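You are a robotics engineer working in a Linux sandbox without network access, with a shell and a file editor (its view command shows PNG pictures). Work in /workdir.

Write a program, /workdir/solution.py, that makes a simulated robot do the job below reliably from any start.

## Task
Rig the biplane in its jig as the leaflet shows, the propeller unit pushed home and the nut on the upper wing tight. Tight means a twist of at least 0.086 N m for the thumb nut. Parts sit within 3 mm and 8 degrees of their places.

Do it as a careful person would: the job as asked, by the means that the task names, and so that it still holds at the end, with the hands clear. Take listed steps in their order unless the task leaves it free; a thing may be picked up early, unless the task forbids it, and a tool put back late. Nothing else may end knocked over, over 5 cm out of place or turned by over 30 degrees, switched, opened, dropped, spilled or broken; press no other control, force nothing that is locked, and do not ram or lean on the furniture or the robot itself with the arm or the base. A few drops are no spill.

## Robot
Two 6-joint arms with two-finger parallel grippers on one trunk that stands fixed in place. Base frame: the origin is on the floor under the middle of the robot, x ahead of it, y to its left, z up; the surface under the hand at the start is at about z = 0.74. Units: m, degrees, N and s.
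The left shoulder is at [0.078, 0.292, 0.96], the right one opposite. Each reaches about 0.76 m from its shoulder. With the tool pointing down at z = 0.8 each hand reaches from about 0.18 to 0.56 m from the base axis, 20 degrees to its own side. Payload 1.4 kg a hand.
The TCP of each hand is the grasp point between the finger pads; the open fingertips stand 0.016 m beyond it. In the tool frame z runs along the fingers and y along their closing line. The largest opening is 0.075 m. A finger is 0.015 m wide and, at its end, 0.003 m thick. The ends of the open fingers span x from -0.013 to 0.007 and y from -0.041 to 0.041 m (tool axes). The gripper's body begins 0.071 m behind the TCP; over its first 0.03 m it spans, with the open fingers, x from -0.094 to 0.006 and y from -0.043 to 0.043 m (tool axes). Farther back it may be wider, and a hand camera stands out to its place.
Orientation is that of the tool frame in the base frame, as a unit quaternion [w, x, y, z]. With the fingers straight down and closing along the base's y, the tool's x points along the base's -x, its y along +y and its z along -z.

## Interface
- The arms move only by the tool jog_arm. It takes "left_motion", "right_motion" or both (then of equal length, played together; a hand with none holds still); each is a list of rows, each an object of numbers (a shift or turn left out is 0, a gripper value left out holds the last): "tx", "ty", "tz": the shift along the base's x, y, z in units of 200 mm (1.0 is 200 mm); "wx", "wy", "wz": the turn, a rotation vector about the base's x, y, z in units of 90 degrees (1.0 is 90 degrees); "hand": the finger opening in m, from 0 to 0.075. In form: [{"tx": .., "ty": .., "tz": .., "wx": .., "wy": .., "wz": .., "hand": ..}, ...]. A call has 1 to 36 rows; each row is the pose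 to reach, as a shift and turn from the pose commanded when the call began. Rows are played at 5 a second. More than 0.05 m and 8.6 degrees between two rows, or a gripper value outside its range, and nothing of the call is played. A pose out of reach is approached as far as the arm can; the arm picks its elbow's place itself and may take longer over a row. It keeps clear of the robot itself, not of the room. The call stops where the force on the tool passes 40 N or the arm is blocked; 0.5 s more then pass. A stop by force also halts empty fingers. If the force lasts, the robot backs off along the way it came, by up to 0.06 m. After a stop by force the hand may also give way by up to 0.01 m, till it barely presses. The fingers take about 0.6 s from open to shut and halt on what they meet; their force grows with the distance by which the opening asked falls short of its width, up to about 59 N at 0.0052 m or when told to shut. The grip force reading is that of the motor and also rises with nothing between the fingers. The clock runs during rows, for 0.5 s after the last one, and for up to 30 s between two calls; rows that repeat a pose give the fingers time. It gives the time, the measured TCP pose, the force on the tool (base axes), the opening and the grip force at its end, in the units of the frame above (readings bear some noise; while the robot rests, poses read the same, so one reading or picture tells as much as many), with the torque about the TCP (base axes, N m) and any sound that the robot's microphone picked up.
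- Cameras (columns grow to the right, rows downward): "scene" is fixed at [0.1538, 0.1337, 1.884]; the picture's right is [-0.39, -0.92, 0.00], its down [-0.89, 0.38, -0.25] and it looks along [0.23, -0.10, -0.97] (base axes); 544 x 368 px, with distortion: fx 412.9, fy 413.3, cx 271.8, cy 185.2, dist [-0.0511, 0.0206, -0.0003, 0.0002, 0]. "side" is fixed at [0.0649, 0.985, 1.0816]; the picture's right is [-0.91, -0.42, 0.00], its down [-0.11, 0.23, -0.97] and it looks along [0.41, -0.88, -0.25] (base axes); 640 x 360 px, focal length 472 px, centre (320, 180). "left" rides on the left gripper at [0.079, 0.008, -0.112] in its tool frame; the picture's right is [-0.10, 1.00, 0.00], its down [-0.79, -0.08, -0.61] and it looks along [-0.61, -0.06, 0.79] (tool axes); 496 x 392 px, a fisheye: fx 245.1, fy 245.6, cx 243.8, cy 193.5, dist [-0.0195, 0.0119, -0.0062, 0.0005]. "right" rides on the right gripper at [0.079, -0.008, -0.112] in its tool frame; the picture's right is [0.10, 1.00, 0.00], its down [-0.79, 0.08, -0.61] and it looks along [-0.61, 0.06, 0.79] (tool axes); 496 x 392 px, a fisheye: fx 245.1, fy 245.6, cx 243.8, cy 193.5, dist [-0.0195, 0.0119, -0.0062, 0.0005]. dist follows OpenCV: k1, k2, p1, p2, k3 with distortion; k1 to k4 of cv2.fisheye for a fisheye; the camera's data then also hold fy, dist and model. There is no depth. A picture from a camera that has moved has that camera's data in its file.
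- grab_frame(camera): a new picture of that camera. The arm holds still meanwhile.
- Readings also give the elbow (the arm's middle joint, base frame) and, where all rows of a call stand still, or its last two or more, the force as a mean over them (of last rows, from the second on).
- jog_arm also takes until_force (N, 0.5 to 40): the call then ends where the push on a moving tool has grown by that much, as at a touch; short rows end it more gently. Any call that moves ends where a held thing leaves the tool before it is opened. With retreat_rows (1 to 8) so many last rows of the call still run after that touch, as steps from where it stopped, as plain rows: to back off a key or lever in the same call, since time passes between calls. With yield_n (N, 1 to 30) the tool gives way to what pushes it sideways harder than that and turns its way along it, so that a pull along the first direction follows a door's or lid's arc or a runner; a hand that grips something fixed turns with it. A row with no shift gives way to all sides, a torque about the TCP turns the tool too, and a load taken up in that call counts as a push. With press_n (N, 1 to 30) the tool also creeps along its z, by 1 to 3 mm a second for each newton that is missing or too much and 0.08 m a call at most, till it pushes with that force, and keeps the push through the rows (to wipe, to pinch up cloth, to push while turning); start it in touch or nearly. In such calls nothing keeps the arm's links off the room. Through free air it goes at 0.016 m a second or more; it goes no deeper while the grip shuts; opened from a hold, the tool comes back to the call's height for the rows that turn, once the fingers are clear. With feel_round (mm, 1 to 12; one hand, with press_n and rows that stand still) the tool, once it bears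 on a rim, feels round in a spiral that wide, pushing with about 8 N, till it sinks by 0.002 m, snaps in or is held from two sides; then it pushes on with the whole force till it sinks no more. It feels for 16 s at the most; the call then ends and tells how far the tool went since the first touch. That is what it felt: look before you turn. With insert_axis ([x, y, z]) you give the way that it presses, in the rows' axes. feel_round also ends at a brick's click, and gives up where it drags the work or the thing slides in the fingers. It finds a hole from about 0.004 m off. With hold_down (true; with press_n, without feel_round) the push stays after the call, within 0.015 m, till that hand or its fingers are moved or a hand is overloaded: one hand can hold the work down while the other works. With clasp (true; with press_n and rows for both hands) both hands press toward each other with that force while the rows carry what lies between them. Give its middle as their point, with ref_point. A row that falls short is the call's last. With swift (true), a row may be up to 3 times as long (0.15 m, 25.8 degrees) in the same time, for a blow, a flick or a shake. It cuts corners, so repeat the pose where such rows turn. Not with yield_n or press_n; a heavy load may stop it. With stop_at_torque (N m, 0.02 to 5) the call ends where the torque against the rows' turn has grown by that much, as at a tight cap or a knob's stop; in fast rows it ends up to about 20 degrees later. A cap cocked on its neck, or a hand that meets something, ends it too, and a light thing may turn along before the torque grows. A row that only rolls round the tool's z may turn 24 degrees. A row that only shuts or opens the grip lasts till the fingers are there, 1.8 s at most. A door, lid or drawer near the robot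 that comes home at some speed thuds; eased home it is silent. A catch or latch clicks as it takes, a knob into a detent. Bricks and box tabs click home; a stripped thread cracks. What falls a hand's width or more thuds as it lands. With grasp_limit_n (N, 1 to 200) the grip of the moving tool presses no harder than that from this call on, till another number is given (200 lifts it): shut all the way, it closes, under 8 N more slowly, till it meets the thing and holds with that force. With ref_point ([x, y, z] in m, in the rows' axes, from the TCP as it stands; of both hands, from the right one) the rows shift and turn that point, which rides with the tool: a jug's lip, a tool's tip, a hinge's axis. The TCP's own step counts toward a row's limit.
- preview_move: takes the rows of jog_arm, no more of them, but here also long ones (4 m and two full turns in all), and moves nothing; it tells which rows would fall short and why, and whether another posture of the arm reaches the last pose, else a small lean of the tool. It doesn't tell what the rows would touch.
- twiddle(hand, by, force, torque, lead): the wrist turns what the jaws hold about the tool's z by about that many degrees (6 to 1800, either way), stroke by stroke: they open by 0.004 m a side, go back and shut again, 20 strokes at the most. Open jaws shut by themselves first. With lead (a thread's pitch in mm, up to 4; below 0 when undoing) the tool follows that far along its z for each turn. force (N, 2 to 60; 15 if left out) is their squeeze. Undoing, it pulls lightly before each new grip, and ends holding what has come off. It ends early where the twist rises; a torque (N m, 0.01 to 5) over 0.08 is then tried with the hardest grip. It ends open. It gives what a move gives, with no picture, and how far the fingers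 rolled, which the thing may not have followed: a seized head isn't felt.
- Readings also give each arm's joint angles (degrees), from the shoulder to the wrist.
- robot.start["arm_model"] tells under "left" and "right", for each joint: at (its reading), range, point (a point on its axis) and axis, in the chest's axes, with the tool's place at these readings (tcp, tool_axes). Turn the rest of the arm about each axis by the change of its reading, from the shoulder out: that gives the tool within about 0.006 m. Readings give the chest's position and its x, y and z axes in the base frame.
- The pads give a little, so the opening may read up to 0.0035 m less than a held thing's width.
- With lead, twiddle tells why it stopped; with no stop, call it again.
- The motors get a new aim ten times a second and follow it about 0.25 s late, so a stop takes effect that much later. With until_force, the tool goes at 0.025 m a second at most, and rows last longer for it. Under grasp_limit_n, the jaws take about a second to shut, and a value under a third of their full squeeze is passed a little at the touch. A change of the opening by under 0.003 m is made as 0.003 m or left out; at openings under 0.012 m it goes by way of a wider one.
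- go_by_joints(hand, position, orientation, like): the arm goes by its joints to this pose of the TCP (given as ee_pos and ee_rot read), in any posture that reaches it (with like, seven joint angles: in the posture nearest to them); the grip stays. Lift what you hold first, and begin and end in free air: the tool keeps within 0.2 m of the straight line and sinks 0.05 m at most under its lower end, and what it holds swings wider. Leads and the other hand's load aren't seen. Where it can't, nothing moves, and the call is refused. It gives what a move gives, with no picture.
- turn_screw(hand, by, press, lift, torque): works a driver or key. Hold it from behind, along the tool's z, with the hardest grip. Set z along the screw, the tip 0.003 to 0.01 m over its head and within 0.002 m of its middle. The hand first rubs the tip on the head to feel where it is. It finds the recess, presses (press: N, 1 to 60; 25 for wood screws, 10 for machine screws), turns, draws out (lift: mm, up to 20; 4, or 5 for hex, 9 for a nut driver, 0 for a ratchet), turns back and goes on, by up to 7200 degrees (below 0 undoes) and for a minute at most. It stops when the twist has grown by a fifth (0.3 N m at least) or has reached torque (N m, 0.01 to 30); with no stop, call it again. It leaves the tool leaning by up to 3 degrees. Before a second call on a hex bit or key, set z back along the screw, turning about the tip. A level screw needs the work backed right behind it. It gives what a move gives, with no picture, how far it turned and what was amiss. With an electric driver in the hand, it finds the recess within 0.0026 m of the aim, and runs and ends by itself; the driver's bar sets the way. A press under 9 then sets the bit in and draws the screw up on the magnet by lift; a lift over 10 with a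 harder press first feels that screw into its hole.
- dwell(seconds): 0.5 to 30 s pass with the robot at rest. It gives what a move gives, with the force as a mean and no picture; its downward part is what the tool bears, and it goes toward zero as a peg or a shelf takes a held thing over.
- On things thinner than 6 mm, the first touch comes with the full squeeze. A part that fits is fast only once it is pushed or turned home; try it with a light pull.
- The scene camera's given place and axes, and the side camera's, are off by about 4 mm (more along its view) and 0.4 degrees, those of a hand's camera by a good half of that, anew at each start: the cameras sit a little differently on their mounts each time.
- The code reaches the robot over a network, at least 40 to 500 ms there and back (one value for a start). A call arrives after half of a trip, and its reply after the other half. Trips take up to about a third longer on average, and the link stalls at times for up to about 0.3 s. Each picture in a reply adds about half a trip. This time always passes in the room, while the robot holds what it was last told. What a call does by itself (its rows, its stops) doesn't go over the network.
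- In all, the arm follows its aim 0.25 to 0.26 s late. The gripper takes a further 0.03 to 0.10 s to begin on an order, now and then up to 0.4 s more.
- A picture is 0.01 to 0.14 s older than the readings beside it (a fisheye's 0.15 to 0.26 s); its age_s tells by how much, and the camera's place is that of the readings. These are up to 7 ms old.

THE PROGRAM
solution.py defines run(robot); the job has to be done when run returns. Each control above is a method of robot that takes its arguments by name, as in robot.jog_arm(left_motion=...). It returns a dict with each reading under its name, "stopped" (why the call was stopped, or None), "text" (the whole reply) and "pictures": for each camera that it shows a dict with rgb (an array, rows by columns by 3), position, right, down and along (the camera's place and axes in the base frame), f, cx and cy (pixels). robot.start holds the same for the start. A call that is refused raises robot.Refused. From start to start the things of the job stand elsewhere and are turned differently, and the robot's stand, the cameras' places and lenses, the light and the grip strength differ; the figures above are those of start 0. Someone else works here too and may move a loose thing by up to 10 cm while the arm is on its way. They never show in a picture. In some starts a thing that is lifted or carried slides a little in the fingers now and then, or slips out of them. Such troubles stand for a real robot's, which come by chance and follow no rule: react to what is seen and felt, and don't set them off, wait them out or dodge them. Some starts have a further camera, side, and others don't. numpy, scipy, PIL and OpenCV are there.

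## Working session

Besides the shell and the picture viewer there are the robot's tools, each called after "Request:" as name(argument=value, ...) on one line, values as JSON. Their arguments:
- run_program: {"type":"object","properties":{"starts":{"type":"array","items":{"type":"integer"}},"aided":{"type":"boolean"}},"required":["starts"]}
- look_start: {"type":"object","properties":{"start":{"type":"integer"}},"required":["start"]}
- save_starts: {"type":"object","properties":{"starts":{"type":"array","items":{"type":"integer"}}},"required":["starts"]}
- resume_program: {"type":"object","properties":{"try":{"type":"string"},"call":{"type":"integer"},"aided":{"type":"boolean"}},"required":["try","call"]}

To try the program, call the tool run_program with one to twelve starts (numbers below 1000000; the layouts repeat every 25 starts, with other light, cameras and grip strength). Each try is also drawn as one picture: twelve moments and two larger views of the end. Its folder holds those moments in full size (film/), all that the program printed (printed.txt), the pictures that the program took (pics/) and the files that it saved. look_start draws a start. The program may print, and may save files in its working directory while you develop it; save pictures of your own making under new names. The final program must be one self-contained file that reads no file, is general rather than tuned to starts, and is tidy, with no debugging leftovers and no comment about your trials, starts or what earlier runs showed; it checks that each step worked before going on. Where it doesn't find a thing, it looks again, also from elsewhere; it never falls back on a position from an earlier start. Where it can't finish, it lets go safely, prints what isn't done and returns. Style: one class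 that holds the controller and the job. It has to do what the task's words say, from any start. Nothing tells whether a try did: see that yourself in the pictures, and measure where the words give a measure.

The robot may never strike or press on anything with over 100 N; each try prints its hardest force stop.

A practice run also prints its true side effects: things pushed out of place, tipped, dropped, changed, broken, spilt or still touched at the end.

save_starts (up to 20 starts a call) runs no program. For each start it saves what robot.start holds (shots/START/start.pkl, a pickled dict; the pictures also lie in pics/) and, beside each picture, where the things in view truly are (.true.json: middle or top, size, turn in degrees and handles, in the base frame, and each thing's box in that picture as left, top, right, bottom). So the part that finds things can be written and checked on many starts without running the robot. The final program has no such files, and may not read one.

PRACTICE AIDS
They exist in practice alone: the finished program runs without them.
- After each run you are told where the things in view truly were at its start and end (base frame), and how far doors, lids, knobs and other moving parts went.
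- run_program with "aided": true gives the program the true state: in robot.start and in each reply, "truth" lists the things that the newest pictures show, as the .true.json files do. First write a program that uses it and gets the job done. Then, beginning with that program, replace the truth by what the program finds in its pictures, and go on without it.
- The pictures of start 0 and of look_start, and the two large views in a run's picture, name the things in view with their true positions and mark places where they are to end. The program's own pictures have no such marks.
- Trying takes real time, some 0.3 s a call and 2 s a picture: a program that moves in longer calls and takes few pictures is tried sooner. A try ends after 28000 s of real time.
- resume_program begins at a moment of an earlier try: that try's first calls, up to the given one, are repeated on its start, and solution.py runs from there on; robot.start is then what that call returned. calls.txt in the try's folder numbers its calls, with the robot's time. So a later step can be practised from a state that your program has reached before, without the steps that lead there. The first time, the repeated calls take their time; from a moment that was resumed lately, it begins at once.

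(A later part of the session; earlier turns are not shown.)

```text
truly, at the end (base frame, m): lower wing middle [0.415, 0.015, 0.79], turned -90.0 degrees; upper wing middle [0.412, 0.016, 0.841], turned -90.0 degrees; tailplane middle [0.531, 0.015, 0.814], turned -90.0 degrees; fuselage middle [0.454, 0.015, 0.802], turned -90.0 degrees; wing strut middle [0.414, 0.111, 0.815], turned -90.0 degrees; wing strut middle [0.414, -0.08, 0.815], turned -90.0 degrees; wing pylon middle [0.412, 0.016, 0.828], turned -90.0 degrees; tail fin middle [0.536, 0.015, 0.829], turned -90.0 degrees; propeller unit middle [0.347, 0.016, 0.8], turned -90.0 degrees; thumb nut middle [0.403, 0.016, 0.849], turned 31.0 degrees; mailing box lid flap middle [0.25, -0.531, 0.741], turned to 0.0 degrees (shut 90.0, open 0.0); mailing box left lid wing middle [0.141, -0.621, 0.741], turned to 0.0 degrees (shut 90.0, open 0.0); mailing box lid middle [0.25, -0.623, 0.741], turned to 0.0 degrees (shut 90.0, open 0.0); mailing box right lid wing middle [0.359, -0.621, 0.741], turned to 0.0 degrees (shut 90.0, open 0.0); mailing box left back ear middle [0.131, -0.721, 0.741], turned to 0.0 degrees (shut 90.0, open 0.0); mailing box back wall middle [0.25, -0.72, 0.741], turned to -0.0 degrees (shut 90.0, open 0.0)
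truly, parts that move: mailing box lid flap turns from 90 (shut) to 0 (open) degrees: 0 at the start, 0 to 0 on the way, 0 at the end; mailing box left lid wing turns from 90 (shut) to 0 (open) degrees: 0 at the start, 0 to 0 on the way, 0 at the end; mailing box lid turns from 90 (shut) to 0 (open) degrees: 0 at the start, 0 to 0 on the way, 0 at the end; mailing box right lid wing turns from 90 (shut) to 0 (open) degrees: 0 at the start, 0 to 0 on the way, 0 at the end; mailing box left back ear turns from 90 (shut) to 0 (open) degrees: 0 at the start, 0 to 0 on the way, 0 at the end; mailing box right back ear turns from 90 (shut) to 0 (open) degrees: 0 at the start, 0 to 0 on the way, 0 at the end; mailing box back wall turns from 90 (shut) to 0 (open) degrees: -0 at the start, -0 to -0 on the way, -0 at the end; ceiling lamp rocker turns from -7 (shut) to 7 (open) degrees: 7 at the start, 7 to 7 on the way, 7 at the end

start 506: the program ran to its end; ended at 1783 s after 914 calls; force stops 0; side effects: none; picture: runs/047_start506/film.png
truly, at the start (base frame, m): lower wing middle [0.406, 0.32, 0.76], turned -90.0 degrees; upper wing middle [0.477, 0.32, 0.757], turned -90.0 degrees; tailplane middle [0.557, 0.32, 0.756], turned -90.0 degrees; fuselage middle [0.578, -0.179, 0.775], turned -157.0 degrees; wing strut middle [0.537, -0.314, 0.775], turned -90.0 degrees; wing strut middle [0.537, -0.35, 0.775], turned -90.0 degrees; wing pylon middle [0.337, -0.266, 0.751], turned -85.0 degrees; tail fin middle [0.542, -0.386, 0.77], turned -90.0 degrees; propeller unit middle [0.411, -0.35, 0.771], turned -90.0 degrees; thumb nut middle [0.694, -0.286, 0.746], turned -67.0 degrees; mailing box lid flap middle [0.3, -0.531, 0.741], turned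 to 0.0 degrees (shut 90.0, open 0.0); mailing box left lid wing middle [0.191, -0.62, 0.741], turned to 0.0 degrees (shut 90.0, open 0.0); mailing box lid middle [0.3, -0.623, 0.741], turned to 0.0 degrees (shut 90.0, open 0.0); mailing box right lid wing middle [0.409, -0.62, 0.741], turned to 0.0 degrees (shut 90.0, open 0.0); mailing box back wall middle [0.3, -0.72, 0.741], turned to -0.0 degrees (shut 90.0, open 0.0); mailing box left back ear middle [0.181, -0.72, 0.741], turned to 0.0 degrees (shut 90.0, open 0.0)
truly, at the end (base frame, m): lower wing middle [0.465, 0.016, 0.79], turned -90.0 degrees; upper wing middle [0.462, 0.015, 0.841], turned -90.0 degrees; tailplane middle [0.581, 0.014, 0.814], turned -91.0 degrees; fuselage middle [0.504, 0.015, 0.802], turned -91.0 degrees; wing strut middle [0.464, 0.112, 0.815], turned -90.0 degrees; wing strut middle [0.463, -0.081, 0.815], turned -90.0 degrees; wing pylon middle [0.462, 0.015, 0.828], turned 90.0 degrees; tail fin middle [0.586, 0.014, 0.829], turned -91.0 degrees; propeller unit middle [0.396, 0.017, 0.8], turned -91.0 degrees; thumb nut middle [0.452, 0.016, 0.849], turned -148.0 degrees; mailing box lid flap middle [0.3, -0.531, 0.741], turned to 0.0 degrees (shut 90.0, open 0.0); mailing box left lid wing middle [0.191, -0.62, 0.741], turned to 0.0 degrees (shut 90.0, open 0.0); mailing box lid middle [0.3, -0.623, 0.741], turned to 0.0 degrees (shut 90.0, open 0.0); mailing box right lid wing middle [0.409, -0.62, 0.741], turned to 0.0 degrees (shut 90.0, open 0.0); mailing box left back ear middle [0.181, -0.72, 0.741], turned to 0.0 degrees (shut 90.0, open 0.0)
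truly, parts that move: mailing box lid flap turns from 90 (shut) to 0 (open) degrees: 0 at the start, 0 to 0 on the way, 0 at the end; mailing box left lid wing turns from 90 (shut) to 0 (open) degrees: 0 at the start, 0 to 0 on the way, 0 at the end; mailing box lid turns from 90 (shut) to 0 (open) degrees: 0 at the start, 0 to 0 on the way, 0 at the end; mailing box right lid wing turns from 90 (shut) to 0 (open) degrees: 0 at the start, 0 to 0 on the way, 0 at the end; mailing box back wall turns from 90 (shut) to 0 (open) degrees: -0 at the start, -0 to -0 on the way, -0 at the end; mailing box left back ear turns from 90 (shut) to 0 (open) degrees: 0 at the start, 0 to 0 on the way, 0 at the end; mailing box right back ear turns from 90 (shut) to 0 (open) degrees: 0 at the start, 0 to 0 on the way, 0 at the end; ceiling lamp rocker turns from -7 (shut) to 7 (open) degrees: 7 at the start, 7 to 7 on the way, 7 at the end

start 508: the program ran to its end; ended at 2029 s after 936 calls; force stops 0; side effects: none; picture: runs/047_start508/film.png
truly, at the start (base frame, m): lower wing middle [0.395, 0.32, 0.76], turned -90.0 degrees; upper wing middle [0.477, 0.32, 0.757], turned -90.0 degrees; tailplane middle [0.557, 0.32, 0.756], turned -90.0 degrees; fuselage middle [0.505, -0.194, 0.775], turned -174.0 degrees; wing strut middle [0.537, -0.314, 0.775], turned -90.0 degrees; wing strut middle [0.537, -0.35, 0.775], turned -90.0 degrees; wing pylon middle [0.342, -0.168, 0.751], turned 8.0 degrees; tail fin middle [0.542, -0.386, 0.77], turned -90.0 degrees; propeller unit middle [0.411, -0.35, 0.771], turned -90.0 degrees; thumb nut middle [0.357, -0.391, 0.746], turned 140.0 degrees; mailing box lid flap middle [0.3, -0.531, 0.741], turned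 to 0.0 degrees (shut 90.0, open 0.0); mailing box lid middle [0.3, -0.623, 0.741], turned to 0.0 degrees (shut 90.0, open 0.0); mailing box left lid wing middle [0.191, -0.621, 0.741], turned to 0.0 degrees (shut 90.0, open 0.0); mailing box right lid wing middle [0.409, -0.621, 0.741], turned to 0.0 degrees (shut 90.0, open 0.0); mailing box back wall middle [0.3, -0.72, 0.741], turned to -0.0 degrees (shut 90.0, open 0.0); mailing box left back ear middle [0.181, -0.721, 0.741], turned to 0.0 degrees (shut 90.0, open 0.0)
truly, at the end (base frame, m): lower wing middle [0.465, 0.015, 0.79], turned -90.0 degrees; upper wing middle [0.462, 0.016, 0.841], turned -90.0 degrees; tailplane middle [0.582, 0.015, 0.814], turned -91.0 degrees; fuselage middle [0.504, 0.015, 0.802], turned -90.0 degrees; wing strut middle [0.464, 0.111, 0.815], turned -90.0 degrees; wing strut middle [0.463, -0.081, 0.815], turned -91.0 degrees; wing pylon middle [0.462, 0.016, 0.828], turned 89.0 degrees; tail fin middle [0.586, 0.014, 0.829], turned -91.0 degrees; propeller unit middle [0.397, 0.016, 0.8], turned -91.0 degrees; thumb nut middle [0.453, 0.016, 0.849], turned 64.0 degrees; mailing box lid flap middle [0.3, -0.531, 0.741], turned to 0.0 degrees (shut 90.0, open 0.0); mailing box left lid wing middle [0.191, -0.621, 0.741], turned to 0.0 degrees (shut 90.0, open 0.0); mailing box lid middle [0.3, -0.623, 0.741], turned to 0.0 degrees (shut 90.0, open 0.0); mailing box right lid wing middle [0.409, -0.621, 0.741], turned to 0.0 degrees (shut 90.0, open 0.0); mailing box left back ear middle [0.181, -0.721, 0.741], turned to 0.0 degrees (shut 90.0, open 0.0)
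truly, parts that move: mailing box lid flap turns from 90 (shut) to 0 (open) degrees: 0 at the start, 0 to 0 on the way, 0 at the end; mailing box lid turns from 90 (shut) to 0 (open) degrees: 0 at the start, 0 to 0 on the way, 0 at the end; mailing box left lid wing turns from 90 (shut) to 0 (open) degrees: 0 at the start, 0 to 0 on the way, 0 at the end; mailing box right lid wing turns from 90 (shut) to 0 (open) degrees: 0 at the start, 0 to 0 on the way, 0 at the end; mailing box back wall turns from 90 (shut) to 0 (open) degrees: -0 at the start, -0 to -0 on the way, -0 at the end; mailing box left back ear turns from 90 (shut) to 0 (open) degrees: 0 at the start, 0 to 0 on the way, 0 at the end; pendant lamp rocker turns from -7 (shut) to 7 (open) degrees: 7 at the start, 7 to 7 on the way, 7 at the end; mailing box right back ear turns from 90 (shut) to 0 (open) degrees: 0 at the start, 0 to 0 on the way, 0 at the end

start 510: the program ran to its end; ended at 1953 s after 956 calls; force stops 0; side effects: none; picture: runs/047_start510/film.png
truly, at the start (base frame, m): lower wing middle [0.345, 0.37, 0.76], turned -90.0 degrees; upper wing middle [0.427, 0.37, 0.757], turned -90.0 degrees; tailplane middle [0.507, 0.37, 0.756], turned -90.0 degrees; fuselage middle [0.479, 0.073, 0.782], turned 178.0 degrees; wing strut middle [0.487, -0.264, 0.775], turned -90.0 degrees; wing strut middle [0.487, -0.3, 0.775], turned -90.0 degrees; wing pylon middle [0.627, -0.197, 0.751], turned 10.0 degrees; tail fin middle [0.492, -0.336, 0.77], turned -90.0 degrees; propeller unit middle [0.361, -0.3, 0.771], turned -90.0 degrees; thumb nut middle [0.55, -0.092, 0.746], turned -99.0 degrees; biplane leaflet middle [0.669, 0.07, 0.885], turned -93.0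 degrees
truly, at the end (base frame, m): lower wing middle [0.415, 0.065, 0.79], turned -90.0 degrees; upper wing middle [0.412, 0.065, 0.841], turned -90.0 degrees; tailplane middle [0.532, 0.065, 0.814], turned -91.0 degrees; fuselage middle [0.454, 0.065, 0.802], turned -90.0 degrees; wing strut middle [0.413, 0.161, 0.815], turned -90.0 degrees; wing strut middle [0.414, -0.031, 0.815], turned -90.0 degrees; wing pylon middle [0.412, 0.066, 0.828], turned 89.0 degrees; tail fin middle [0.536, 0.065, 0.829], turned -90.0 degrees; propeller unit middle [0.347, 0.066, 0.8], turned -90.0 degrees; thumb nut middle [0.403, 0.066, 0.849], turned 146.0 degrees; mailing box lid flap middle [0.25, -0.481, 0.741], turned to 0.0 degrees (shut 90.0, open 0.0); mailing box left lid wing middle [0.141, -0.571, 0.741], turned to 0.0 degrees (shut 90.0, open 0.0); mailing box lid middle [0.25, -0.573, 0.741], turned to 0.0 degrees (shut 90.0, open 0.0); mailing box right lid wing middle [0.359, -0.571, 0.741], turned to 0.0 degrees (shut 90.0, open 0.0); mailing box left back ear middle [0.131, -0.671, 0.741], turned to 0.0 degrees (shut 90.0, open 0.0); mailing box back wall middle [0.25, -0.67, 0.741], turned to -0.0 degrees (shut 90.0, open 0.0)
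truly, parts that move: mailing box lid flap turns from 90 (shut) to 0 (open) degrees: 0 at the start, 0 to 0 on the way, 0 at the end; mailing box lid turns from 90 (shut) to 0 (open) degrees: 0 at the start, 0 to 0 on the way, 0 at the end; mailing box right lid wing turns from 90 (shut) to 0 (open) degrees: 0 at the start, 0 to 0 on the way, 0 at the end; mailing box back wall turns from 90 (shut) to 0 (open) degrees: -0 at the start, -0 to -0 on the way, -0 at the end; mailing box right back ear turns from 90 (shut) to 0 (open) degrees: 0 at the start, 0 to 0 on the way, 0 at the end; mailing box left lid wing turns from 90 (shut) to 0 (open) degrees: 0 at the start, 0 to 0 on the way, 0 at the end; mailing box left back ear turns from 90 (shut) to 0 (open) degrees: 0 at the start, 0 to 0 on the way, 0 at the end; pendant lamp rocker turns from -7 (shut) to 7 (open) degrees: 7 at the start, 7 to 7 on the way, 7 at the end

start 512: the program ran to its end; ended at 1876 s after 949 calls; force stops 0; side effects: none; picture: runs/047_start512/film.png
truly, at the start (base frame, m): lower wing middle [0.395, 0.27, 0.76], turned -90.0 degrees; upper wing middle [0.477, 0.27, 0.757], turned -90.0 degrees; tailplane middle [0.557, 0.27, 0.756], turned -90.0 degrees; fuselage middle [0.489, -0.032, 0.798], turned 143.0 degrees; wing strut middle [0.537, -0.364, 0.775], turned -90.0 degrees; wing strut middle [0.537, -0.4, 0.775], turned -90.0 degrees; wing pylon middle [0.658, -0.287, 0.751], turned 58.0 degrees; tail fin middle [0.542, -0.436, 0.77], turned -90.0 degrees; propeller unit middle [0.411, -0.4, 0.771], turned -90.0 degrees; thumb nut middle [0.356, -0.164, 0.746], turned -123.0 degrees; biplane leaflet middle [0.695, -0.034, 0.885], turned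 -94.0 degrees
truly, at the end (base frame, m): lower wing middle [0.465, -0.035, 0.79], turned -90.0 degrees; upper wing middle [0.462, -0.035, 0.841], turned -90.0 degrees; tailplane middle [0.581, -0.035, 0.814], turned -90.0 degrees; fuselage middle [0.504, -0.035, 0.802], turned -90.0 degrees; wing strut middle [0.463, 0.061, 0.815], turned -90.0 degrees; wing strut middle [0.464, -0.13, 0.815], turned -90.0 degrees; wing pylon middle [0.462, -0.034, 0.828], turned 89.0 degrees; tail fin middle [0.586, -0.035, 0.829], turned -90.0 degrees; propeller unit middle [0.397, -0.035, 0.8], turned -90.0 degrees; thumb nut middle [0.453, -0.034, 0.849], turned -29.0 degrees; mailing box lid flap middle [0.3, -0.581, 0.741], turned to 0.0 degrees (shut 90.0, open 0.0); mailing box left lid wing middle [0.191, -0.671, 0.741], turned to 0.0 degrees (shut 90.0, open 0.0); mailing box lid middle [0.3, -0.673, 0.741], turned to 0.0 degrees (shut 90.0, open 0.0)
truly, parts that move: mailing box lid flap turns from 90 (shut) to 0 (open) degrees: 0 at the start, 0 to 0 on the way, 0 at the end; mailing box left lid wing turns from 90 (shut) to 0 (open) degrees: 0 at the start, 0 to 0 on the way, 0 at the end; mailing box lid turns from 90 (shut) to 0 (open) degrees: 0 at the start, 0 to 0 on the way, 0 at the end; mailing box right lid wing turns from 90 (shut) to 0 (open) degrees: 0 at the start, 0 to 0 on the way, 0 at the end; mailing box right back ear turns from 90 (shut) to 0 (open) degrees: 0 at the start, 0 to 0 on the way, 0 at the end; mailing box back wall turns from 90 (shut) to 0 (open) degrees: -0 at the start, -0 to -0 on the way, -0 at the end; pendant lamp rocker turns from -7 (shut) to 7 (open) degrees: 7 at the start, 7 to 7 on the way, 7 at the end; ceiling lamp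 rocker turns from -7 (shut) to 7 (open) degrees: 7 at the start, 7 to 7 on the way, 7 at the end

start 515: the program ran to its end; ended at 6207 s after 1928 calls; force stops 0; side effects: biplane upper on the floor; biplane tail on the floor; biplane body on the floor; biplane pylon on the floor; biplane nut on the floor; picture: runs/047_start515/film.png
truly, at the start (base frame, m): lower wing middle [0.395, 0.37, 0.76], turned -90.0 degrees; upper wing middle [0.477, 0.37, 0.757], turned -90.0 degrees; tailplane middle [0.557, 0.37, 0.756], turned -90.0 degrees; fuselage middle [0.573, 0.053, 0.782], turned -7.0 degrees; wing strut middle [0.537, -0.264, 0.775], turned -90.0 degrees; wing strut middle [0.537, -0.3, 0.775], turned -90.0 degrees; wing pylon middle [0.344, -0.095, 0.751], turned 180.0 degrees; tail fin middle [0.542, -0.336, 0.77], turned -90.0 degrees; propeller unit middle [0.451, -0.298, 0.761], turned -97.0 degrees; thumb nut middle [0.352, -0.308, 0.746], turned 131.0 degrees; mailing box lid flap middle [0.3, -0.481, 0.741], turned to 0.0 degrees (shut 90.0, open 0.0); mailing box lid middle [0.3, -0.573, 0.741], turned to 0.0 degrees (shut 90.0, open 0.0); mailing box left lid wing middle [0.191, -0.57, 0.741], turned to 0.0 degrees (shut 90.0, open 0.0); mailing box right lid wing middle [0.409, -0.57, 0.741], turned to 0.0 degrees (shut 90.0, open 0.0); mailing box back wall middle [0.3, -0.67, 0.741], turned to -0.0 degrees (shut 90.0, open 0.0); mailing box left back ear middle [0.181, -0.67, 0.741], turned to 0.0 degrees (shut 90.0, open 0.0)
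truly, at the end (base frame, m): lower wing middle [0.447, 0.046, 0.773], turned -127.0 degrees; upper wing middle [0.268, -0.01, 0.015], turned 92.0 degrees; tailplane middle [0.209, 0.257, 0.001], turned -141.0 degrees; fuselage middle [0.32, -0.008, 0.04], turned 92.0 degrees; wing strut middle [0.484, 0.139, 0.765], turned -129.0 degrees; wing strut middle [0.369, -0.018, 0.761], turned -124.0 degrees; wing pylon middle [0.272, -0.01, 0.027], turned 92.0 degrees; tail fin middle [0.15, 0.105, 0.047], turned -87.0 degrees; propeller unit middle [0.419, 0.076, 0.76], turned -149.0 degrees; thumb nut middle [0.257, -0.009, 0.009], turned -95.0 degrees; mailing box lid flap middle [0.3, -0.481, 0.741], turned to 0.0 degrees (shut 90.0, open 0.0); mailing box left lid wing middle [0.191, -0.57, 0.741], turned to 0.0 degrees (shut 90.0, open 0.0); mailing box lid middle [0.3, -0.573, 0.741], turned to 0.0 degrees (shut 90.0, open 0.0); mailing box right lid wing middle [0.409, -0.57, 0.741], turned to 0.0 degrees (shut 90.0, open 0.0); mailing box left back ear middle [0.181, -0.67, 0.741], turned to 0.0 degrees (shut 90.0, open 0.0); mailing box back wall middle [0.3, -0.67, 0.741], turned to -0.0 degrees (shut 90.0, open 0.0)
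truly, parts that move: mailing box lid flap turns from 90 (shut) to 0 (open) degrees: 0 at the start, 0 to 0 on the way, 0 at the end; mailing box lid turns from 90 (shut) to 0 (open) degrees: 0 at the start, 0 to 0 on the way, 0 at the end; mailing box left lid wing turns from 90 (shut) to 0 (open) degrees: 0 at the start, 0 to 0 on the way, 0 at the end; mailing box right lid wing turns from 90 (shut) to 0 (open) degrees: 0 at the start, 0 to 0 on the way, 0 at the end; mailing box back wall turns from 90 (shut) to 0 (open) degrees: -0 at the start, -0 to -0 on the way, -0 at the end; mailing box left back ear turns from 90 (shut) to 0 (open) degrees: 0 at the start, 0 to 0 on the way, 0 at the end; pendant lamp rocker turns from -7 (shut) to 7 (open) degrees: 7 at the start, 7 to 7 on the way, 7 at the end; ceiling lamp rocker turns from -7 (shut) to 7 (open) degrees: 7 at the start, 7 to 7 on the way, 7 at the end
Not done: lower wing not fitted, fuselage not fitted, tailplane not fitted, fin not fitted, propeller not fitted, pylon not fitted, left strut not fitted, right strut not fitted, upper wing not fitted, nut not fitted, nut not tight, the lower wing wasn't found

start 517: the program ran to its end; ended at 4716 s after 1690 calls; force stops 0; side effects: none; picture: runs/047_start517/film.png
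truly, at the start (base frame, m): lower wing middle [0.395, 0.32, 0.76], turned -90.0 degrees; upper wing middle [0.477, 0.32, 0.757], turned -90.0 degrees; tailplane middle [0.557, 0.32, 0.756], turned -90.0 degrees; fuselage middle [0.356, -0.04, 0.773], turned 18.0 degrees; wing strut middle [0.537, -0.314, 0.775], turned -90.0 degrees; wing strut middle [0.537, -0.35, 0.775], turned -90.0 degrees; wing pylon middle [0.347, -0.41, 0.751], turned 19.0 degrees; tail fin middle [0.542, -0.386, 0.77], turned -90.0 degrees; propeller unit middle [0.412, -0.347, 0.771], turned -88.0 degrees; thumb nut middle [0.577, -0.126, 0.746], turned -123.0 degrees; mailing box lid flap middle [0.3, -0.531, 0.741], turned to 0.0 degrees (shut 90.0, open 0.0); mailing box left lid wing middle [0.191, -0.621, 0.741], turned to 0.0 degrees (shut 90.0, open 0.0); mailing box lid middle [0.3, -0.623, 0.741], turned to 0.0 degrees (shut 90.0, open 0.0); mailing box right lid wing middle [0.409, -0.621, 0.741], turned to 0.0 degrees (shut 90.0, open 0.0); mailing box back wall middle [0.3, -0.72, 0.741], turned to -0.0 degrees (shut 90.0, open 0.0); mailing box left back ear middle [0.181, -0.721, 0.741], turned to 0.0 degrees (shut 90.0, open 0.0)
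truly, at the end (base frame, m): lower wing middle [0.465, 0.015, 0.79], turned -90.0 degrees; upper wing middle [0.366, -0.009, 0.83], turned -102.0 degrees; tailplane middle [0.485, -0.032, 0.809], turned -100.0 degrees; fuselage middle [0.409, -0.017, 0.794], turned -101.0 degrees; wing strut middle [0.463, 0.111, 0.815], turned -90.0 degrees; wing strut middle [0.462, -0.082, 0.815], turned -90.0 degrees; wing pylon middle [0.366, -0.01, 0.817], turned 79.0 degrees; tail fin middle [0.489, -0.033, 0.823], turned -101.0 degrees; propeller unit middle [0.302, 0.003, 0.786], turned -102.0 degrees; thumb nut middle [0.357, -0.008, 0.841], turned 14.0 degrees; mailing box lid flap middle [0.3, -0.531, 0.741], turned to 0.0 degrees (shut 90.0, open 0.0); mailing box left lid wing middle [0.191, -0.621, 0.741], turned to 0.0 degrees (shut 90.0, open 0.0); mailing box lid middle [0.3, -0.623, 0.741], turned to 0.0 degrees (shut 90.0, open 0.0); mailing box right lid wing middle [0.409, -0.621, 0.741], turned to 0.0 degrees (shut 90.0, open 0.0); mailing box left back ear middle [0.181, -0.721, 0.741], turned to 0.0 degrees (shut 90.0, open 0.0)
truly, parts that move: mailing box lid flap turns from 90 (shut) to 0 (open) degrees: 0 at the start, 0 to 0 on the way, 0 at the end; mailing box left lid wing turns from 90 (shut) to 0 (open) degrees: 0 at the start, 0 to 0 on the way, 0 at the end; mailing box lid turns from 90 (shut) to 0 (open) degrees: 0 at the start, 0 to 0 on the way, 0 at the end; mailing box right lid wing turns from 90 (shut) to 0 (open) degrees: 0 at the start, 0 to 0 on the way, 0 at the end; mailing box back wall turns from 90 (shut) to 0 (open) degrees: -0 at the start, -0 to -0 on the way, -0 at the end; mailing box left back ear turns from 90 (shut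) to 0 (open) degrees: 0 at the start, 0 to 0 on the way, 0 at the end; pendant lamp rocker turns from -7 (shut) to 7 (open) degrees: 7 at the start, 7 to 7 on the way, 7 at the end; mailing box right back ear turns from 90 (shut) to 0 (open) degrees: 0 at the start, 0 to 0 on the way, 0 at the end
Not done: fuselage not fitted, tailplane not fitted, fin not fitted, propeller not fitted, pylon not fitted, upper wing not fitted, nut not fitted, nut not tight, the fuselage wasn't found

start 519: the program ran to its end; ended at 1718 s after 917 calls; force stops 0; side effects: none; picture: runs/047_start519/film.png
truly, at the start (base frame, m): lower wing middle [0.345, 0.37, 0.76], turned -90.0 degrees; upper wing middle [0.427, 0.37, 0.757], turned -90.0 degrees; tailplane middle [0.507, 0.37, 0.756], turned -90.0 degrees; fuselage middle [0.343, 0.005, 0.773], turned 21.0 degrees; wing strut middle [0.487, -0.264, 0.775], turned -90.0 degrees; wing strut middle [0.487, -0.3, 0.775], turned -90.0 degrees; wing pylon middle [0.555, -0.081, 0.751], turned -73.0 degrees; tail fin middle [0.492, -0.336, 0.77], turned -90.0 degrees; propeller unit middle [0.409, -0.299, 0.756], turned -85.0 degrees; thumb nut middle [0.558, -0.189, 0.746], turned 56.0 degrees; mailing box lid flap middle [0.25, -0.481, 0.741], turned to 0.0 degrees (shut 90.0, open 0.0); mailing box lid middle [0.25, -0.573, 0.741], turned to 0.0 degrees (shut 90.0, open 0.0); mailing box right lid wing middle [0.359, -0.571, 0.741], turned to 0.0 degrees (shut 90.0, open 0.0); mailing box left lid wing middle [0.141, -0.571, 0.741], turned to 0.0 degrees (shut 90.0, open 0.0); mailing box back wall middle [0.25, -0.67, 0.741], turned to -0.0 degrees (shut 90.0, open 0.0); mailing box right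 back ear middle [0.369, -0.671, 0.741], turned to 0.0 degrees (shut 90.0, open 0.0)
truly, at the end (base frame, m): lower wing middle [0.415, 0.065, 0.79], turned -90.0 degrees; upper wing middle [0.412, 0.066, 0.841], turned -90.0 degrees; tailplane middle [0.531, 0.065, 0.814], turned -91.0 degrees; fuselage middle [0.454, 0.065, 0.802], turned -90.0 degrees; wing strut middle [0.414, 0.161, 0.815], turned -90.0 degrees; wing strut middle [0.413, -0.03, 0.815], turned -90.0 degrees; wing pylon middle [0.412, 0.066, 0.828], turned -90.0 degrees; tail fin middle [0.536, 0.065, 0.829], turned -90.0 degrees; propeller unit middle [0.347, 0.066, 0.8], turned -90.0 degrees; thumb nut middle [0.403, 0.066, 0.849], turned 22.0 degrees; mailing box lid flap middle [0.25, -0.481, 0.741], turned to 0.0 degrees (shut 90.0, open 0.0); mailing box left lid wing middle [0.141, -0.571, 0.741], turned to 0.0 degrees (shut 90.0, open 0.0); mailing box lid middle [0.25, -0.573, 0.741], turned to 0.0 degrees (shut 90.0, open 0.0); mailing box right lid wing middle [0.359, -0.571, 0.741], turned to 0.0 degrees (shut 90.0, open 0.0); mailing box left back ear middle [0.131, -0.671, 0.741], turned to 0.0 degrees (shut 90.0, open 0.0); mailing box back wall middle [0.25, -0.67, 0.741], turned to -0.0 degrees (shut 90.0, open 0.0)
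truly, parts that move: mailing box lid flap turns from 90 (shut) to 0 (open) degrees: 0 at the start, 0 to 0 on the way, 0 at the end; mailing box lid turns from 90 (shut) to 0 (open) degrees: 0 at the start, 0 to 0 on the way, 0 at the end; mailing box right lid wing turns from 90 (shut) to 0 (open) degrees: 0 at the start, 0 to 0 on the way, 0 at the end; mailing box left lid wing turns from 90 (shut) to 0 (open) degrees: 0 at the start, 0 to 0 on the way, 0 at the end; mailing box back wall turns from 90 (shut) to 0 (open) degrees: -0 at the start, -0 to -0 on the way, -0 at the end; mailing box right back ear turns from 90 (shut) to 0 (open) degrees: 0 at the start, 0 to 0 on the way, 0 at the end; mailing box left back ear turns from 90 (shut) to 0 (open) degrees: 0 at the start, 0 to 0 on the way, 0 at the end; pendant lamp rocker turns from -7 (shut) to 7 (open) degrees: 7 at the start, 7 to 7 on the way, 7 at the end

start 520: the program ran to its end; ended at 1989 s after 945 calls; force stops 0; side effects: none; picture: runs/047_start520/film.png
truly, at the start (base frame, m): lower wing middle [0.395, 0.22, 0.76], turned -90.0 degrees; upper wing middle [0.477, 0.22, 0.757], turned -90.0 degrees; tailplane middle [0.557, 0.22, 0.756], turned -90.0 degrees; fuselage middle [0.421, -0.061, 0.778], turned 90.0 degrees; wing strut middle [0.537, -0.414, 0.775], turned -90.0 degrees; wing strut middle [0.537, -0.45, 0.775], turned -90.0 degrees; wing pylon middle [0.362, -0.129, 0.751], turned -18.0 degrees; tail fin middle [0.542, -0.486, 0.77], turned -90.0 degrees; propeller unit middle [0.411, -0.45, 0.771], turned -90.0 degrees; thumb nut middle [0.357, -0.173, 0.746], turned 4.0 degrees; mailing box lid flap middle [0.3, -0.631, 0.741], turned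 to 0.0 degrees (shut 90.0, open 0.0); mailing box left lid wing middle [0.191, -0.721, 0.741], turned to 0.0 degrees (shut 90.0, open 0.0); mailing box lid middle [0.3, -0.723, 0.741], turned to 0.0 degrees (shut 90.0, open 0.0); mailing box right lid wing middle [0.409, -0.721, 0.741], turned to 0.0 degrees (shut 90.0, open 0.0); mailing box left back ear middle [0.181, -0.821, 0.741], turned to 0.0 degrees (shut 90.0, open 0.0); mailing box back wall middle [0.3, -0.82, 0.741], turned to -0.0 degrees (shut 90.0, open 0.0)
truly, at the end (base frame, m): lower wing middle [0.465, -0.085, 0.79], turned -90.0 degrees; upper wing middle [0.462, -0.084, 0.841], turned -90.0 degrees; tailplane middle [0.581, -0.085, 0.814], turned -90.0 degrees; fuselage middle [0.504, -0.085, 0.802], turned -90.0 degrees; wing strut middle [0.464, 0.012, 0.815], turned -90.0 degrees; wing strut middle [0.464, -0.181, 0.815], turned -90.0 degrees; wing pylon middle [0.462, -0.084, 0.828], turned -90.0 degrees; tail fin middle [0.586, -0.085, 0.829], turned -90.0 degrees; propeller unit middle [0.397, -0.084, 0.8], turned -90.0 degrees; thumb nut middle [0.453, -0.084, 0.849], turned -6.0 degrees; mailing box lid flap middle [0.3, -0.631, 0.741], turned to 0.0 degrees (shut 90.0, open 0.0); mailing box left lid wing middle [0.191, -0.721, 0.741], turned to 0.0 degrees (shut 90.0, open 0.0)
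truly, parts that move: mailing box lid flap turns from 90 (shut) to 0 (open) degrees: 0 at the start, 0 to 0 on the way, 0 at the end; mailing box left lid wing turns from 90 (shut) to 0 (open) degrees: 0 at the start, 0 to 0 on the way, 0 at the end; mailing box lid turns from 90 (shut) to 0 (open) degrees: 0 at the start, 0 to 0 on the way, 0 at the end; mailing box right lid wing turns from 90 (shut) to 0 (open) degrees: 0 at the start, 0 to 0 on the way, 0 at the end; mailing box left back ear turns from 90 (shut) to 0 (open) degrees: 0 at the start, 0 to 0 on the way, 0 at the end; mailing box back wall turns from 90 (shut) to 0 (open) degrees: -0 at the start, -0 to -0 on the way, -0 at the end; mailing box right back ear turns from 90 (shut) to 0 (open) degrees: 0 at the start, 0 to 0 on the way, 0 at the end; ceiling lamp rocker turns from -7 (shut) to 7 (open) degrees: 7 at the start, 7 to 7 on the way, 7 at the end
```

```bash
cd /workdir; cp -r src /tmp/src_047; for s in 507 514 515 517; do echo == $s; grep -E "MARK (fitted|stock|tight|end)|TROUBLE|STOP|DISPLACED|SOUND" runs/047_start$s/log.txt | cut -c1-150 | head -32; done
```

```text
== 507
[26] MARK stock clock 79.6 cpu 15 22:54:41
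[114] MARK fitted lower wing clock 284.3 cpu 71 23:00:26
[171] MARK fitted fuselage clock 383.8 cpu 88 23:02:39
[266] MARK fitted tailplane clock 565.8 cpu 114 23:06:30
[335] MARK fitted fin clock 683.2 cpu 126 23:09:11
[404] MARK fitted propeller clock 808.2 cpu 143 23:11:25
[447] MARK fitted pylon clock 871.7 cpu 155 23:12:54
[521] MARK fitted left strut clock 990.8 cpu 178 23:16:27
[731] MARK fitted right strut clock 1266.9 cpu 242 23:25:47
[790] MARK fitted upper wing clock 1362.0 cpu 254 23:27:28
[841] MARK fitted nut clock 1450.6 cpu 271 23:29:09
[1168] TROUBLE the nut isn't tight
[1484] TROUBLE the nut isn't tight
[1798] TROUBLE the nut isn't tight
[2111] TROUBLE the nut isn't tight
[2423] TROUBLE the nut isn't tight
[2733] TROUBLE the nut isn't tight
[3027] TROUBLE the nut isn't tight
[3028] MARK end clock 5709.9 cpu 434 00:51:55
== 514
[30] MARK stock clock 87.0 cpu 15 22:55:16
[135] MARK fitted lower wing clock 323.5 cpu 72 23:01:08
[188] MARK fitted fuselage clock 418.6 cpu 88 23:03:10
[247] STOP jog_arm stopped in row 18 (right hand): the held thing left the tool; the commanded pose is now the measured one
[248] TROUBLE the tailplane slipped out of the fingers
[254] TROUBLE the tailplane wasn't found
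[262] SOUND ['heard: thud']
[291] TROUBLE the tailplane wasn't found
[324] TROUBLE the tailplane wasn't found
[363] TROUBLE the tailplane wasn't found
[402] TROUBLE the tailplane wasn't found
[439] TROUBLE the tailplane wasn't found
[474] TROUBLE the tailplane wasn't found
[476] MARK end clock 1453.2 cpu 275 23:22:43
== 515
[25] MARK stock clock 79.1 cpu 15 22:55:12
[89] MARK fitted lower wing clock 252.0 cpu 56 22:59:53
[153] MARK fitted fuselage clock 386.0 cpu 75 23:02:41
[266] MARK fitted tailplane clock 631.2 cpu 105 23:07:43
[380] MARK fitted fin clock 823.6 cpu 125 23:12:07
[440]     DISPLACED propeller gaps [-8.98  0.22 -0.32 -9.11  0.22 -0.12] rot [  1.03 -13.05   0.55] doubt 0.67
[440] TROUBLE the propeller isn't home
[518] MARK fitted propeller clock 1159.2 cpu 195 23:19:00
[568] MARK fitted pylon clock 1269.2 cpu 209 23:21:12
[630] MARK fitted left strut clock 1390.6 cpu 227 23:23:58
[698] MARK fitted right strut clock 1542.7 cpu 247 23:27:05
[747] MARK fitted upper wing clock 1638.2 cpu 256 23:28:43
[859] MARK fitted nut clock 1829.6 cpu 278 23:32:50
[1192] TROUBLE the fingers lost the nut
[1204]     DISPLACED nut gaps [-6.54 -7.44  0.01] rot [  0.03   0.49 104.78] doubt 1.40
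[1212]     DISPLACED upper wing gaps [155.18  61.74 190.35 128.5   77.51 190.35 194.4  158.56 189.83  89.29 -19.31 190.87] rot [  0.31   0.51 118.84] 
[1223]     DISPLACED pylon gaps [  2.57 -63.64 -27.67 -14.27 -45.68 -27.75] rot [ 0.1   0.49 86.3 ] doubt 2.67
[1230]     DISPLACED propeller gaps [-52.21  22.76   6.34 -63.92   8.6    4.89] rot [ -2.75  -8.04 100.47] doubt 3.58
[1232]     DISPLACED fin gaps [ 0.76  0.35 -0.2   0.73 -0.22 -0.84] rot [ 7.33  2.88 -2.89] doubt 2.77
[1235]     DISPLACED tailplane gaps [ 0.09 -0.52  0.39  0.09 -0.34  0.32] rot [-0.07  0.17  0.4 ] doubt 0.50
[1246]     DISPLACED fuselage gaps [ -32.28 -110.13  -13.2  -106.04  -25.05  -12.83] rot [ 0.24 -0.15 81.82] doubt 4.53
[1346] TROUBLE the fuselage wasn't found
[1366]     DISPLACED right strut gaps [-59.9   -9.77 -34.4  -87.1  -14.45 -34.34] rot [  19.8  -116.52 -116.63] doubt 2.71
[1376]     DISPLACED left strut gaps [-14.42 -20.67   5.89 -41.28 -15.15   5.96] rot [ 23.95 115.13 114.19] doubt 3.16
[1385]     DISPLACED lower wing gaps [ -50.17 -108.89  -39.86 -157.88 -196.56  -40.33] rot [-0.12 -0.27 78.29] doubt 6.03
[1447] TROUBLE the fuselage wasn't found
[1515] TROUBLE the lower wing wasn't found
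[1606] TROUBLE the lower wing wasn't found
[1673] SOUND ['heard: thud, thud, thud, thud']
[1698] TROUBLE the lower wing wasn't found
[1741] TROUBLE the lower wing wasn't found
[1819] TROUBLE the lower wing wasn't found
== 517
[27] MARK stock clock 77.7 cpu 16 22:53:47
[117] MARK fitted lower wing clock 279.3 cpu 69 22:59:52
[170] MARK fitted fuselage clock 374.3 cpu 86 23:01:59
[274] MARK fitted tailplane clock 583.6 cpu 115 23:06:36
[423] TROUBLE the fin didn't go in
[500] MARK fitted fin clock 940.7 cpu 162 23:16:24
[572] STOP jog_arm out of reach
[580] STOP jog_arm out of reach
[590] STOP jog_arm out of reach
[594] MARK fitted propeller clock 1104.1 cpu 189 23:19:55
[640] MARK fitted pylon clock 1180.8 cpu 202 23:21:47
[702] MARK fitted left strut clock 1281.4 cpu 220 23:24:36
[785] MARK fitted right strut clock 1415.9 cpu 240 23:27:31
[850] MARK fitted upper wing clock 1505.8 cpu 254 23:29:22
[898] MARK fitted nut clock 1582.8 cpu 267 23:30:55
[981] STOP jog_arm stopped in row 9 (right hand): the held thing left the tool; the commanded pose is now the measured one
[984] TROUBLE the fingers lost the nut
[1001]     DISPLACED nut gaps [-25.63  12.45 -30.78] rot [  1.52  -2.46 -11.92] doubt 2.22
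[1005]     DISPLACED propeller gaps [-1.61 -1.92  1.74 -0.74 -2.    0.68] rot [-5.3  -5.34 -3.93] doubt 0.56
[1096] TROUBLE the propeller wasn't found
[1166] TROUBLE the propeller wasn't found
[1183]     DISPLACED upper wing gaps [   7.21  -32.89   -3.49  -26.64  -24.48   -4.88   18.3    84.35   -2.79  -37.74 -141.72   -5.58] rot [ -6.3   -0
[1194]     DISPLACED pylon gaps [128.26  32.16   4.11 110.95  14.22   2.84] rot [ 66.42 -58.83 -74.31] doubt 2.76
[1204]     DISPLACED fuselage gaps [ 181.38 -202.89  -12.64   44.4  -133.66  -12.41] rot [  0.14  -0.13 126.37] doubt 6.09
[1248] TROUBLE the fuselage wasn't found
[1262]     DISPLACED fin gaps [ -91.92  -23.72  -26.89 -105.27  -20.13  -15.52] rot [112.32  21.26 125.17] doubt 4.47
[1264]     DISPLACED tailplane gaps [ 0.07 -0.03 -0.16  0.07 -0.21 -0.47] rot [ 0.7   0.68 -0.4 ] doubt 0.79
[1319] TROUBLE the fuselage wasn't found
[1406] TROUBLE the fuselage wasn't found
[1465] TROUBLE the fuselage wasn't found
[1556] TROUBLE the fuselage wasn't found
[1627] TROUBLE the fuselage wasn't found
```

```bash
cd /workdir; for s in 511 501 506 508 510 512 519 520; do echo == $s; grep -E "TROUBLE|STOP|DISPLACED|SOUND|ABORT" runs/047_start$s/log.txt | cut -c1-150 | head -8; grep -c stroke runs/047_start$s/log.txt; done; cat tools/nutlog.py
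```

```text
== 511
23
== 501
[452] TROUBLE there is no way to the seat of the pylon
23
== 506
23
== 508
23
== 510
[191] STOP jog_arm stopped in row 2 (left hand): the held thing left the tool; the commanded pose is now the measured one
25
== 512
23
== 519
23
== 520
23
import sys,re; sys.path.insert(0,'/workdir/lib')
from dbg import *
import os
for run in sys.argv[1:]:
    reps=replies(run); d=glob.glob('/workdir/runs/%s*'%run)[0]
    st={int(m.group(1)):m.group(2) for m in (re.match(r'\[(\d+)\] (stroke.*?) nut',l) for l in open(d+'/log.txt')) if m}
    tr=[(c,[x for x in rep['truth'] if x['name']=='thumb nut']) for c,k,kw,rep in reps if k=='grab_frame' and rep.get('truth')]
    tr=[(c,x[0]) for c,x in tr if x]
    print('==',run, {k:v for k,v in tr[-1][1].items() if k not in ('box',)})
    cs=sorted(st)
    out=[]
    for c in cs:
        b=[x for cc,x in tr if cc<c][-1]; a=[x for cc,x in tr if cc>c]
        if not a: continue
        a=a[0]
        out.append('%d %s | yaw %+.0f z %.1f'%(c,st[c],((a.get('yaw',0)-b.get('yaw',0))+180)%360-180,a['centre'][2]*1000))
    print('\n'.join(out[-int(os.environ.get('N',5)):]))
```

```bash
cd /workdir; export OMP_NUM_THREADS=1 OPENBLAS_NUM_THREADS=1; cat /tmp/cum.py; for s in 517 515; do grep -E "stance|stroke" runs/047_start$s/log.txt | cut -c1-140 | head -50; done
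```

```text
import subprocess,sys,re,os
for run in sys.argv[1:]:
    out=subprocess.run(['python3','tools/nutlog.py',run],capture_output=True,text=True,env={**os.environ,'N':'200'}).stdout.split('\n')[1:]
    rows=[re.match(r'(\d+) stroke (\d+) twist (\S+) width (\S+) \| yaw (\S+)',l) for l in out]; rows=[[float(x) for x in m.groups()] for m in rows if m]
    cum=0; s=[]
    for r in rows:
        cum-=r[4]; s.append('%d:%.0f/%.2f'%(r[1],cum,r[2]))
    import numpy as np
    print(run,'base %.3f'%np.median([r[2] for r in rows[:12]]),'n',len(rows),'first',s[:3],'\n    ',' '.join(s[15:27]),'| end',s[-1])
[898] stance right [ 39.01  56.97 -44.92  67.06  -1.82  16.5 ]
[907] MARK stance clock 1602.7 cpu 268 23:31:11
[910] stroke 17 twist 0.030 width 18.6 nut [ 0.21  0.19 -0.52] tip [-0.51  1.34 -1.6 ]
[916] stroke 17 twist -0.007 width 18.9 nut [-0.04  0.19 -0.66] tip [-0.72  0.89  0.47]
[923] stroke 17 twist 0.013 width 18.9 nut [-0.02  0.08 -0.87] tip [ 0.12 -0.06 -1.25]
[929] stroke 17 twist 0.039 width 18.3 nut [ 0.02  0.07 -0.99] tip [ 0.21  0.17 -2.12]
[935] stroke 17 twist 0.050 width 19.2 nut [-0.01  0.04 -1.13] tip [1.21 0.28 0.03]
[943] stroke 17 twist 0.017 width 18.3 nut [-0.03  0.02 -1.28] tip [2.12 1.34 3.  ]
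[952] stroke 17 twist 0.016 width 19.2 nut [-0.04  0.02 -1.28] tip [-1.79  2.5   4.35]
[959] stroke 17 twist 0.012 width 19.2 nut [-0.04  0.03 -1.27] tip [0.39 4.97 3.83]
[970] stroke 17 twist 0.009 width 18.3 nut [-0.04  0.03 -1.28] tip [-7.06 -2.67  3.81]
[982] stroke 17 twist 15.086 width 0.0 nut [-0.04  0.03 -1.28] tip [-2.71  1.15  0.54]
[859] stance left [-30.85  45.4  -23.19  59.69   3.47 -17.38]
[870] MARK stance clock 1865.3 cpu 279 23:33:13
[873] stroke 17 twist 0.012 width 18.9 nut [-0.09 -0.09 -0.37] tip [-0.76  1.47  0.01]
[879] stroke 17 twist 0.000 width 18.7 nut [-0.09 -0.18 -0.48] tip [-0.33  1.42  0.62]
[885] stroke 17 twist 0.000 width 19.2 nut [-0.24 -0.16 -0.68] tip [-0.37  0.39  1.24]
[891] stroke 17 twist 0.026 width 18.1 nut [-0.25 -0.2  -0.84] tip [0.03 0.61 2.  ]
[902] stroke 17 twist 0.007 width 19.3 nut [-0.26 -0.2  -1.06] tip [1.5  1.09 4.81]
[912] stroke 17 twist 0.046 width 18.6 nut [-0.26 -0.2  -1.06] tip [-0.67  3.59  1.18]
[918] stroke 17 twist -0.006 width 18.7 nut [-0.26 -0.2  -1.06] tip [-0.1   1.94  1.41]
[929] stroke 17 twist 0.020 width 19.3 nut [-0.26 -0.2  -1.06] tip [-0.43  3.    1.39]
[940] stroke 17 twist 0.055 width 18.1 nut [-0.26 -0.2  -1.06] tip [-0.74  2.94  1.65]
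[945] stroke 17 twist 0.052 width 19.3 nut [-0.26 -0.2  -1.06] tip [-1.    3.86  1.22]
[953] stroke 17 twist 0.048 width 18.9 nut [-0.43  0.29 -0.43] tip [-0.72  3.15  0.35]
[959] stroke 17 twist 0.037 width 18.1 nut [-0.06  0.56 -0.01] tip [-1.37  4.86  0.41]
[964] stroke 17 twist 0.019 width 19.3 nut [-0.11  1.15  0.35] tip [-2.21  5.12  0.52]
[970] stroke 17 twist 0.020 width 19.1 nut [-0.51  2.62  1.1 ] tip [-1.58  5.11  0.95]
[976] stroke 17 twist 0.026 width 18.1 nut [-0.24  3.    1.5 ] tip [-1.25  5.07  1.03]
[982] stroke 17 twist 0.062 width 19.5 nut [-0.02  3.5   1.67] tip [-0.98  4.31  0.87]
[990] stroke 17 twist 0.045 width 18.7 nut [0.21 3.56 1.61] tip [-0.97  4.79  0.96]
[996] stroke 17 twist 0.025 width 18.1 nut [-0.11  3.16  1.11] tip [-0.13  3.86  1.32]
[1002] stroke 17 twist 0.048 width 19.3 nut [0.2  3.21 1.16] tip [-0.63  3.9   1.58]
[1008] stroke 17 twist 0.041 width 18.6 nut [0.31 3.35 1.02] tip [-0.43  4.82  1.26]
[1016] stroke 25 twist 0.003 width 18.4 nut [0.43 3.44 0.83] tip [-1.81  1.98  1.62]
[1022] stroke 25 twist -0.017 width 18.0 nut [0.67 3.6  0.66] tip [-0.99  1.28  1.4 ]
[1030] stroke 25 twist 0.032 width 19.2 nut [0.85 3.6  0.55] tip [-1.89  2.14  1.59]
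[1037] stroke 25 twist 0.066 width 18.0 nut [0.82 3.79 0.43] tip [-2.88  1.22  1.46]
[1044] stroke 25 twist 0.048 width 18.0 nut [1.05 3.88 0.57] tip [-0.67  1.2   1.98]
[1054] stroke 25 twist 0.101 width 18.3 nut [0.9  3.65 0.25] tip [-2.17  1.21  0.75]
[1060] stroke 25 twist 0.175 width 18.1 nut [0.83 3.57 0.01] tip [0.02 1.7  1.33]
[1066] stroke 25 twist 0.030 width 18.3 nut [ 0.83  3.5  -0.06] tip [1.26 1.57 0.91]
[1075] stroke 25 twist 0.246 width 17.8 nut [ 0.93  3.28 -0.06] tip [1.53 2.38 1.35]
[1082] stroke 25 twist 0.063 width 18.3 nut [ 0.84  3.4  -0.08] tip [0.36 1.7  1.22]
[1090] stroke 25 twist 0.286 width 17.8 nut [0.99 3.41 0.08] tip [2.   2.57 1.79]
[1100] stroke 25 twist 0.071 width 18.4 nut [ 1.04  3.33 -0.12] tip [0.53 1.19 1.66]
[1108] stroke 25 twist 0.259 width 17.8 nut [ 1.12  3.29 -0.21] tip [2.72 2.59 1.95]
[1117] stroke 25 twist 0.191 width 18.9 nut [ 1.16  3.33 -0.25] tip [-1.89  0.57  1.44]
[1122] stroke 25 twist 0.268 width 19.1 nut [ 1.19  3.16 -0.37] tip [2.78 2.34 2.13]
[1129] stroke 25 twist 0.336 width 18.4 nut [ 1.08  3.14 -0.33] tip [0.17 1.17 1.64]
[1135] stroke 25 twist 0.221 width 18.1 nut [ 1.08  2.96 -0.41] tip [-0.97  1.49  1.22]
[1140] stroke 25 twist 0.051 width 18.4 nut [ 0.93  2.78 -0.57] tip [0.71 1.73 0.96]
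[1146] stroke 25 twist 0.022 width 18.1 nut [ 0.92  2.88 -0.42] tip [1.05 1.33 1.58]
[1151] stroke 25 twist 0.222 width 18.9 nut [ 0.78  2.78 -0.46] tip [0.71 2.19 1.33]
[1157] stroke 25 twist 0.065 width 18.4 nut [ 0.99  2.82 -0.37] tip [3.01 1.84 1.86]
[1163] stroke 25 twist 0.240 width 18.9 nut [ 1.02  2.84 -0.47] tip [-0.    1.27  1.44]
[1169] stroke 25 twist 0.156 width 18.7 nut [ 1.14  2.73 -0.47] tip [ 3.15 -0.9   2.  ]
[1180] stroke 25 twist 0.039 width 17.8 nut [ 1.16  2.69 -0.44] tip [-4.1  -2.31  2.11]
[1190] stroke 25 twist 7.139 width 13.7 nut [ 0.89  2.71 -0.41] tip [0.78 0.76 2.98]
```

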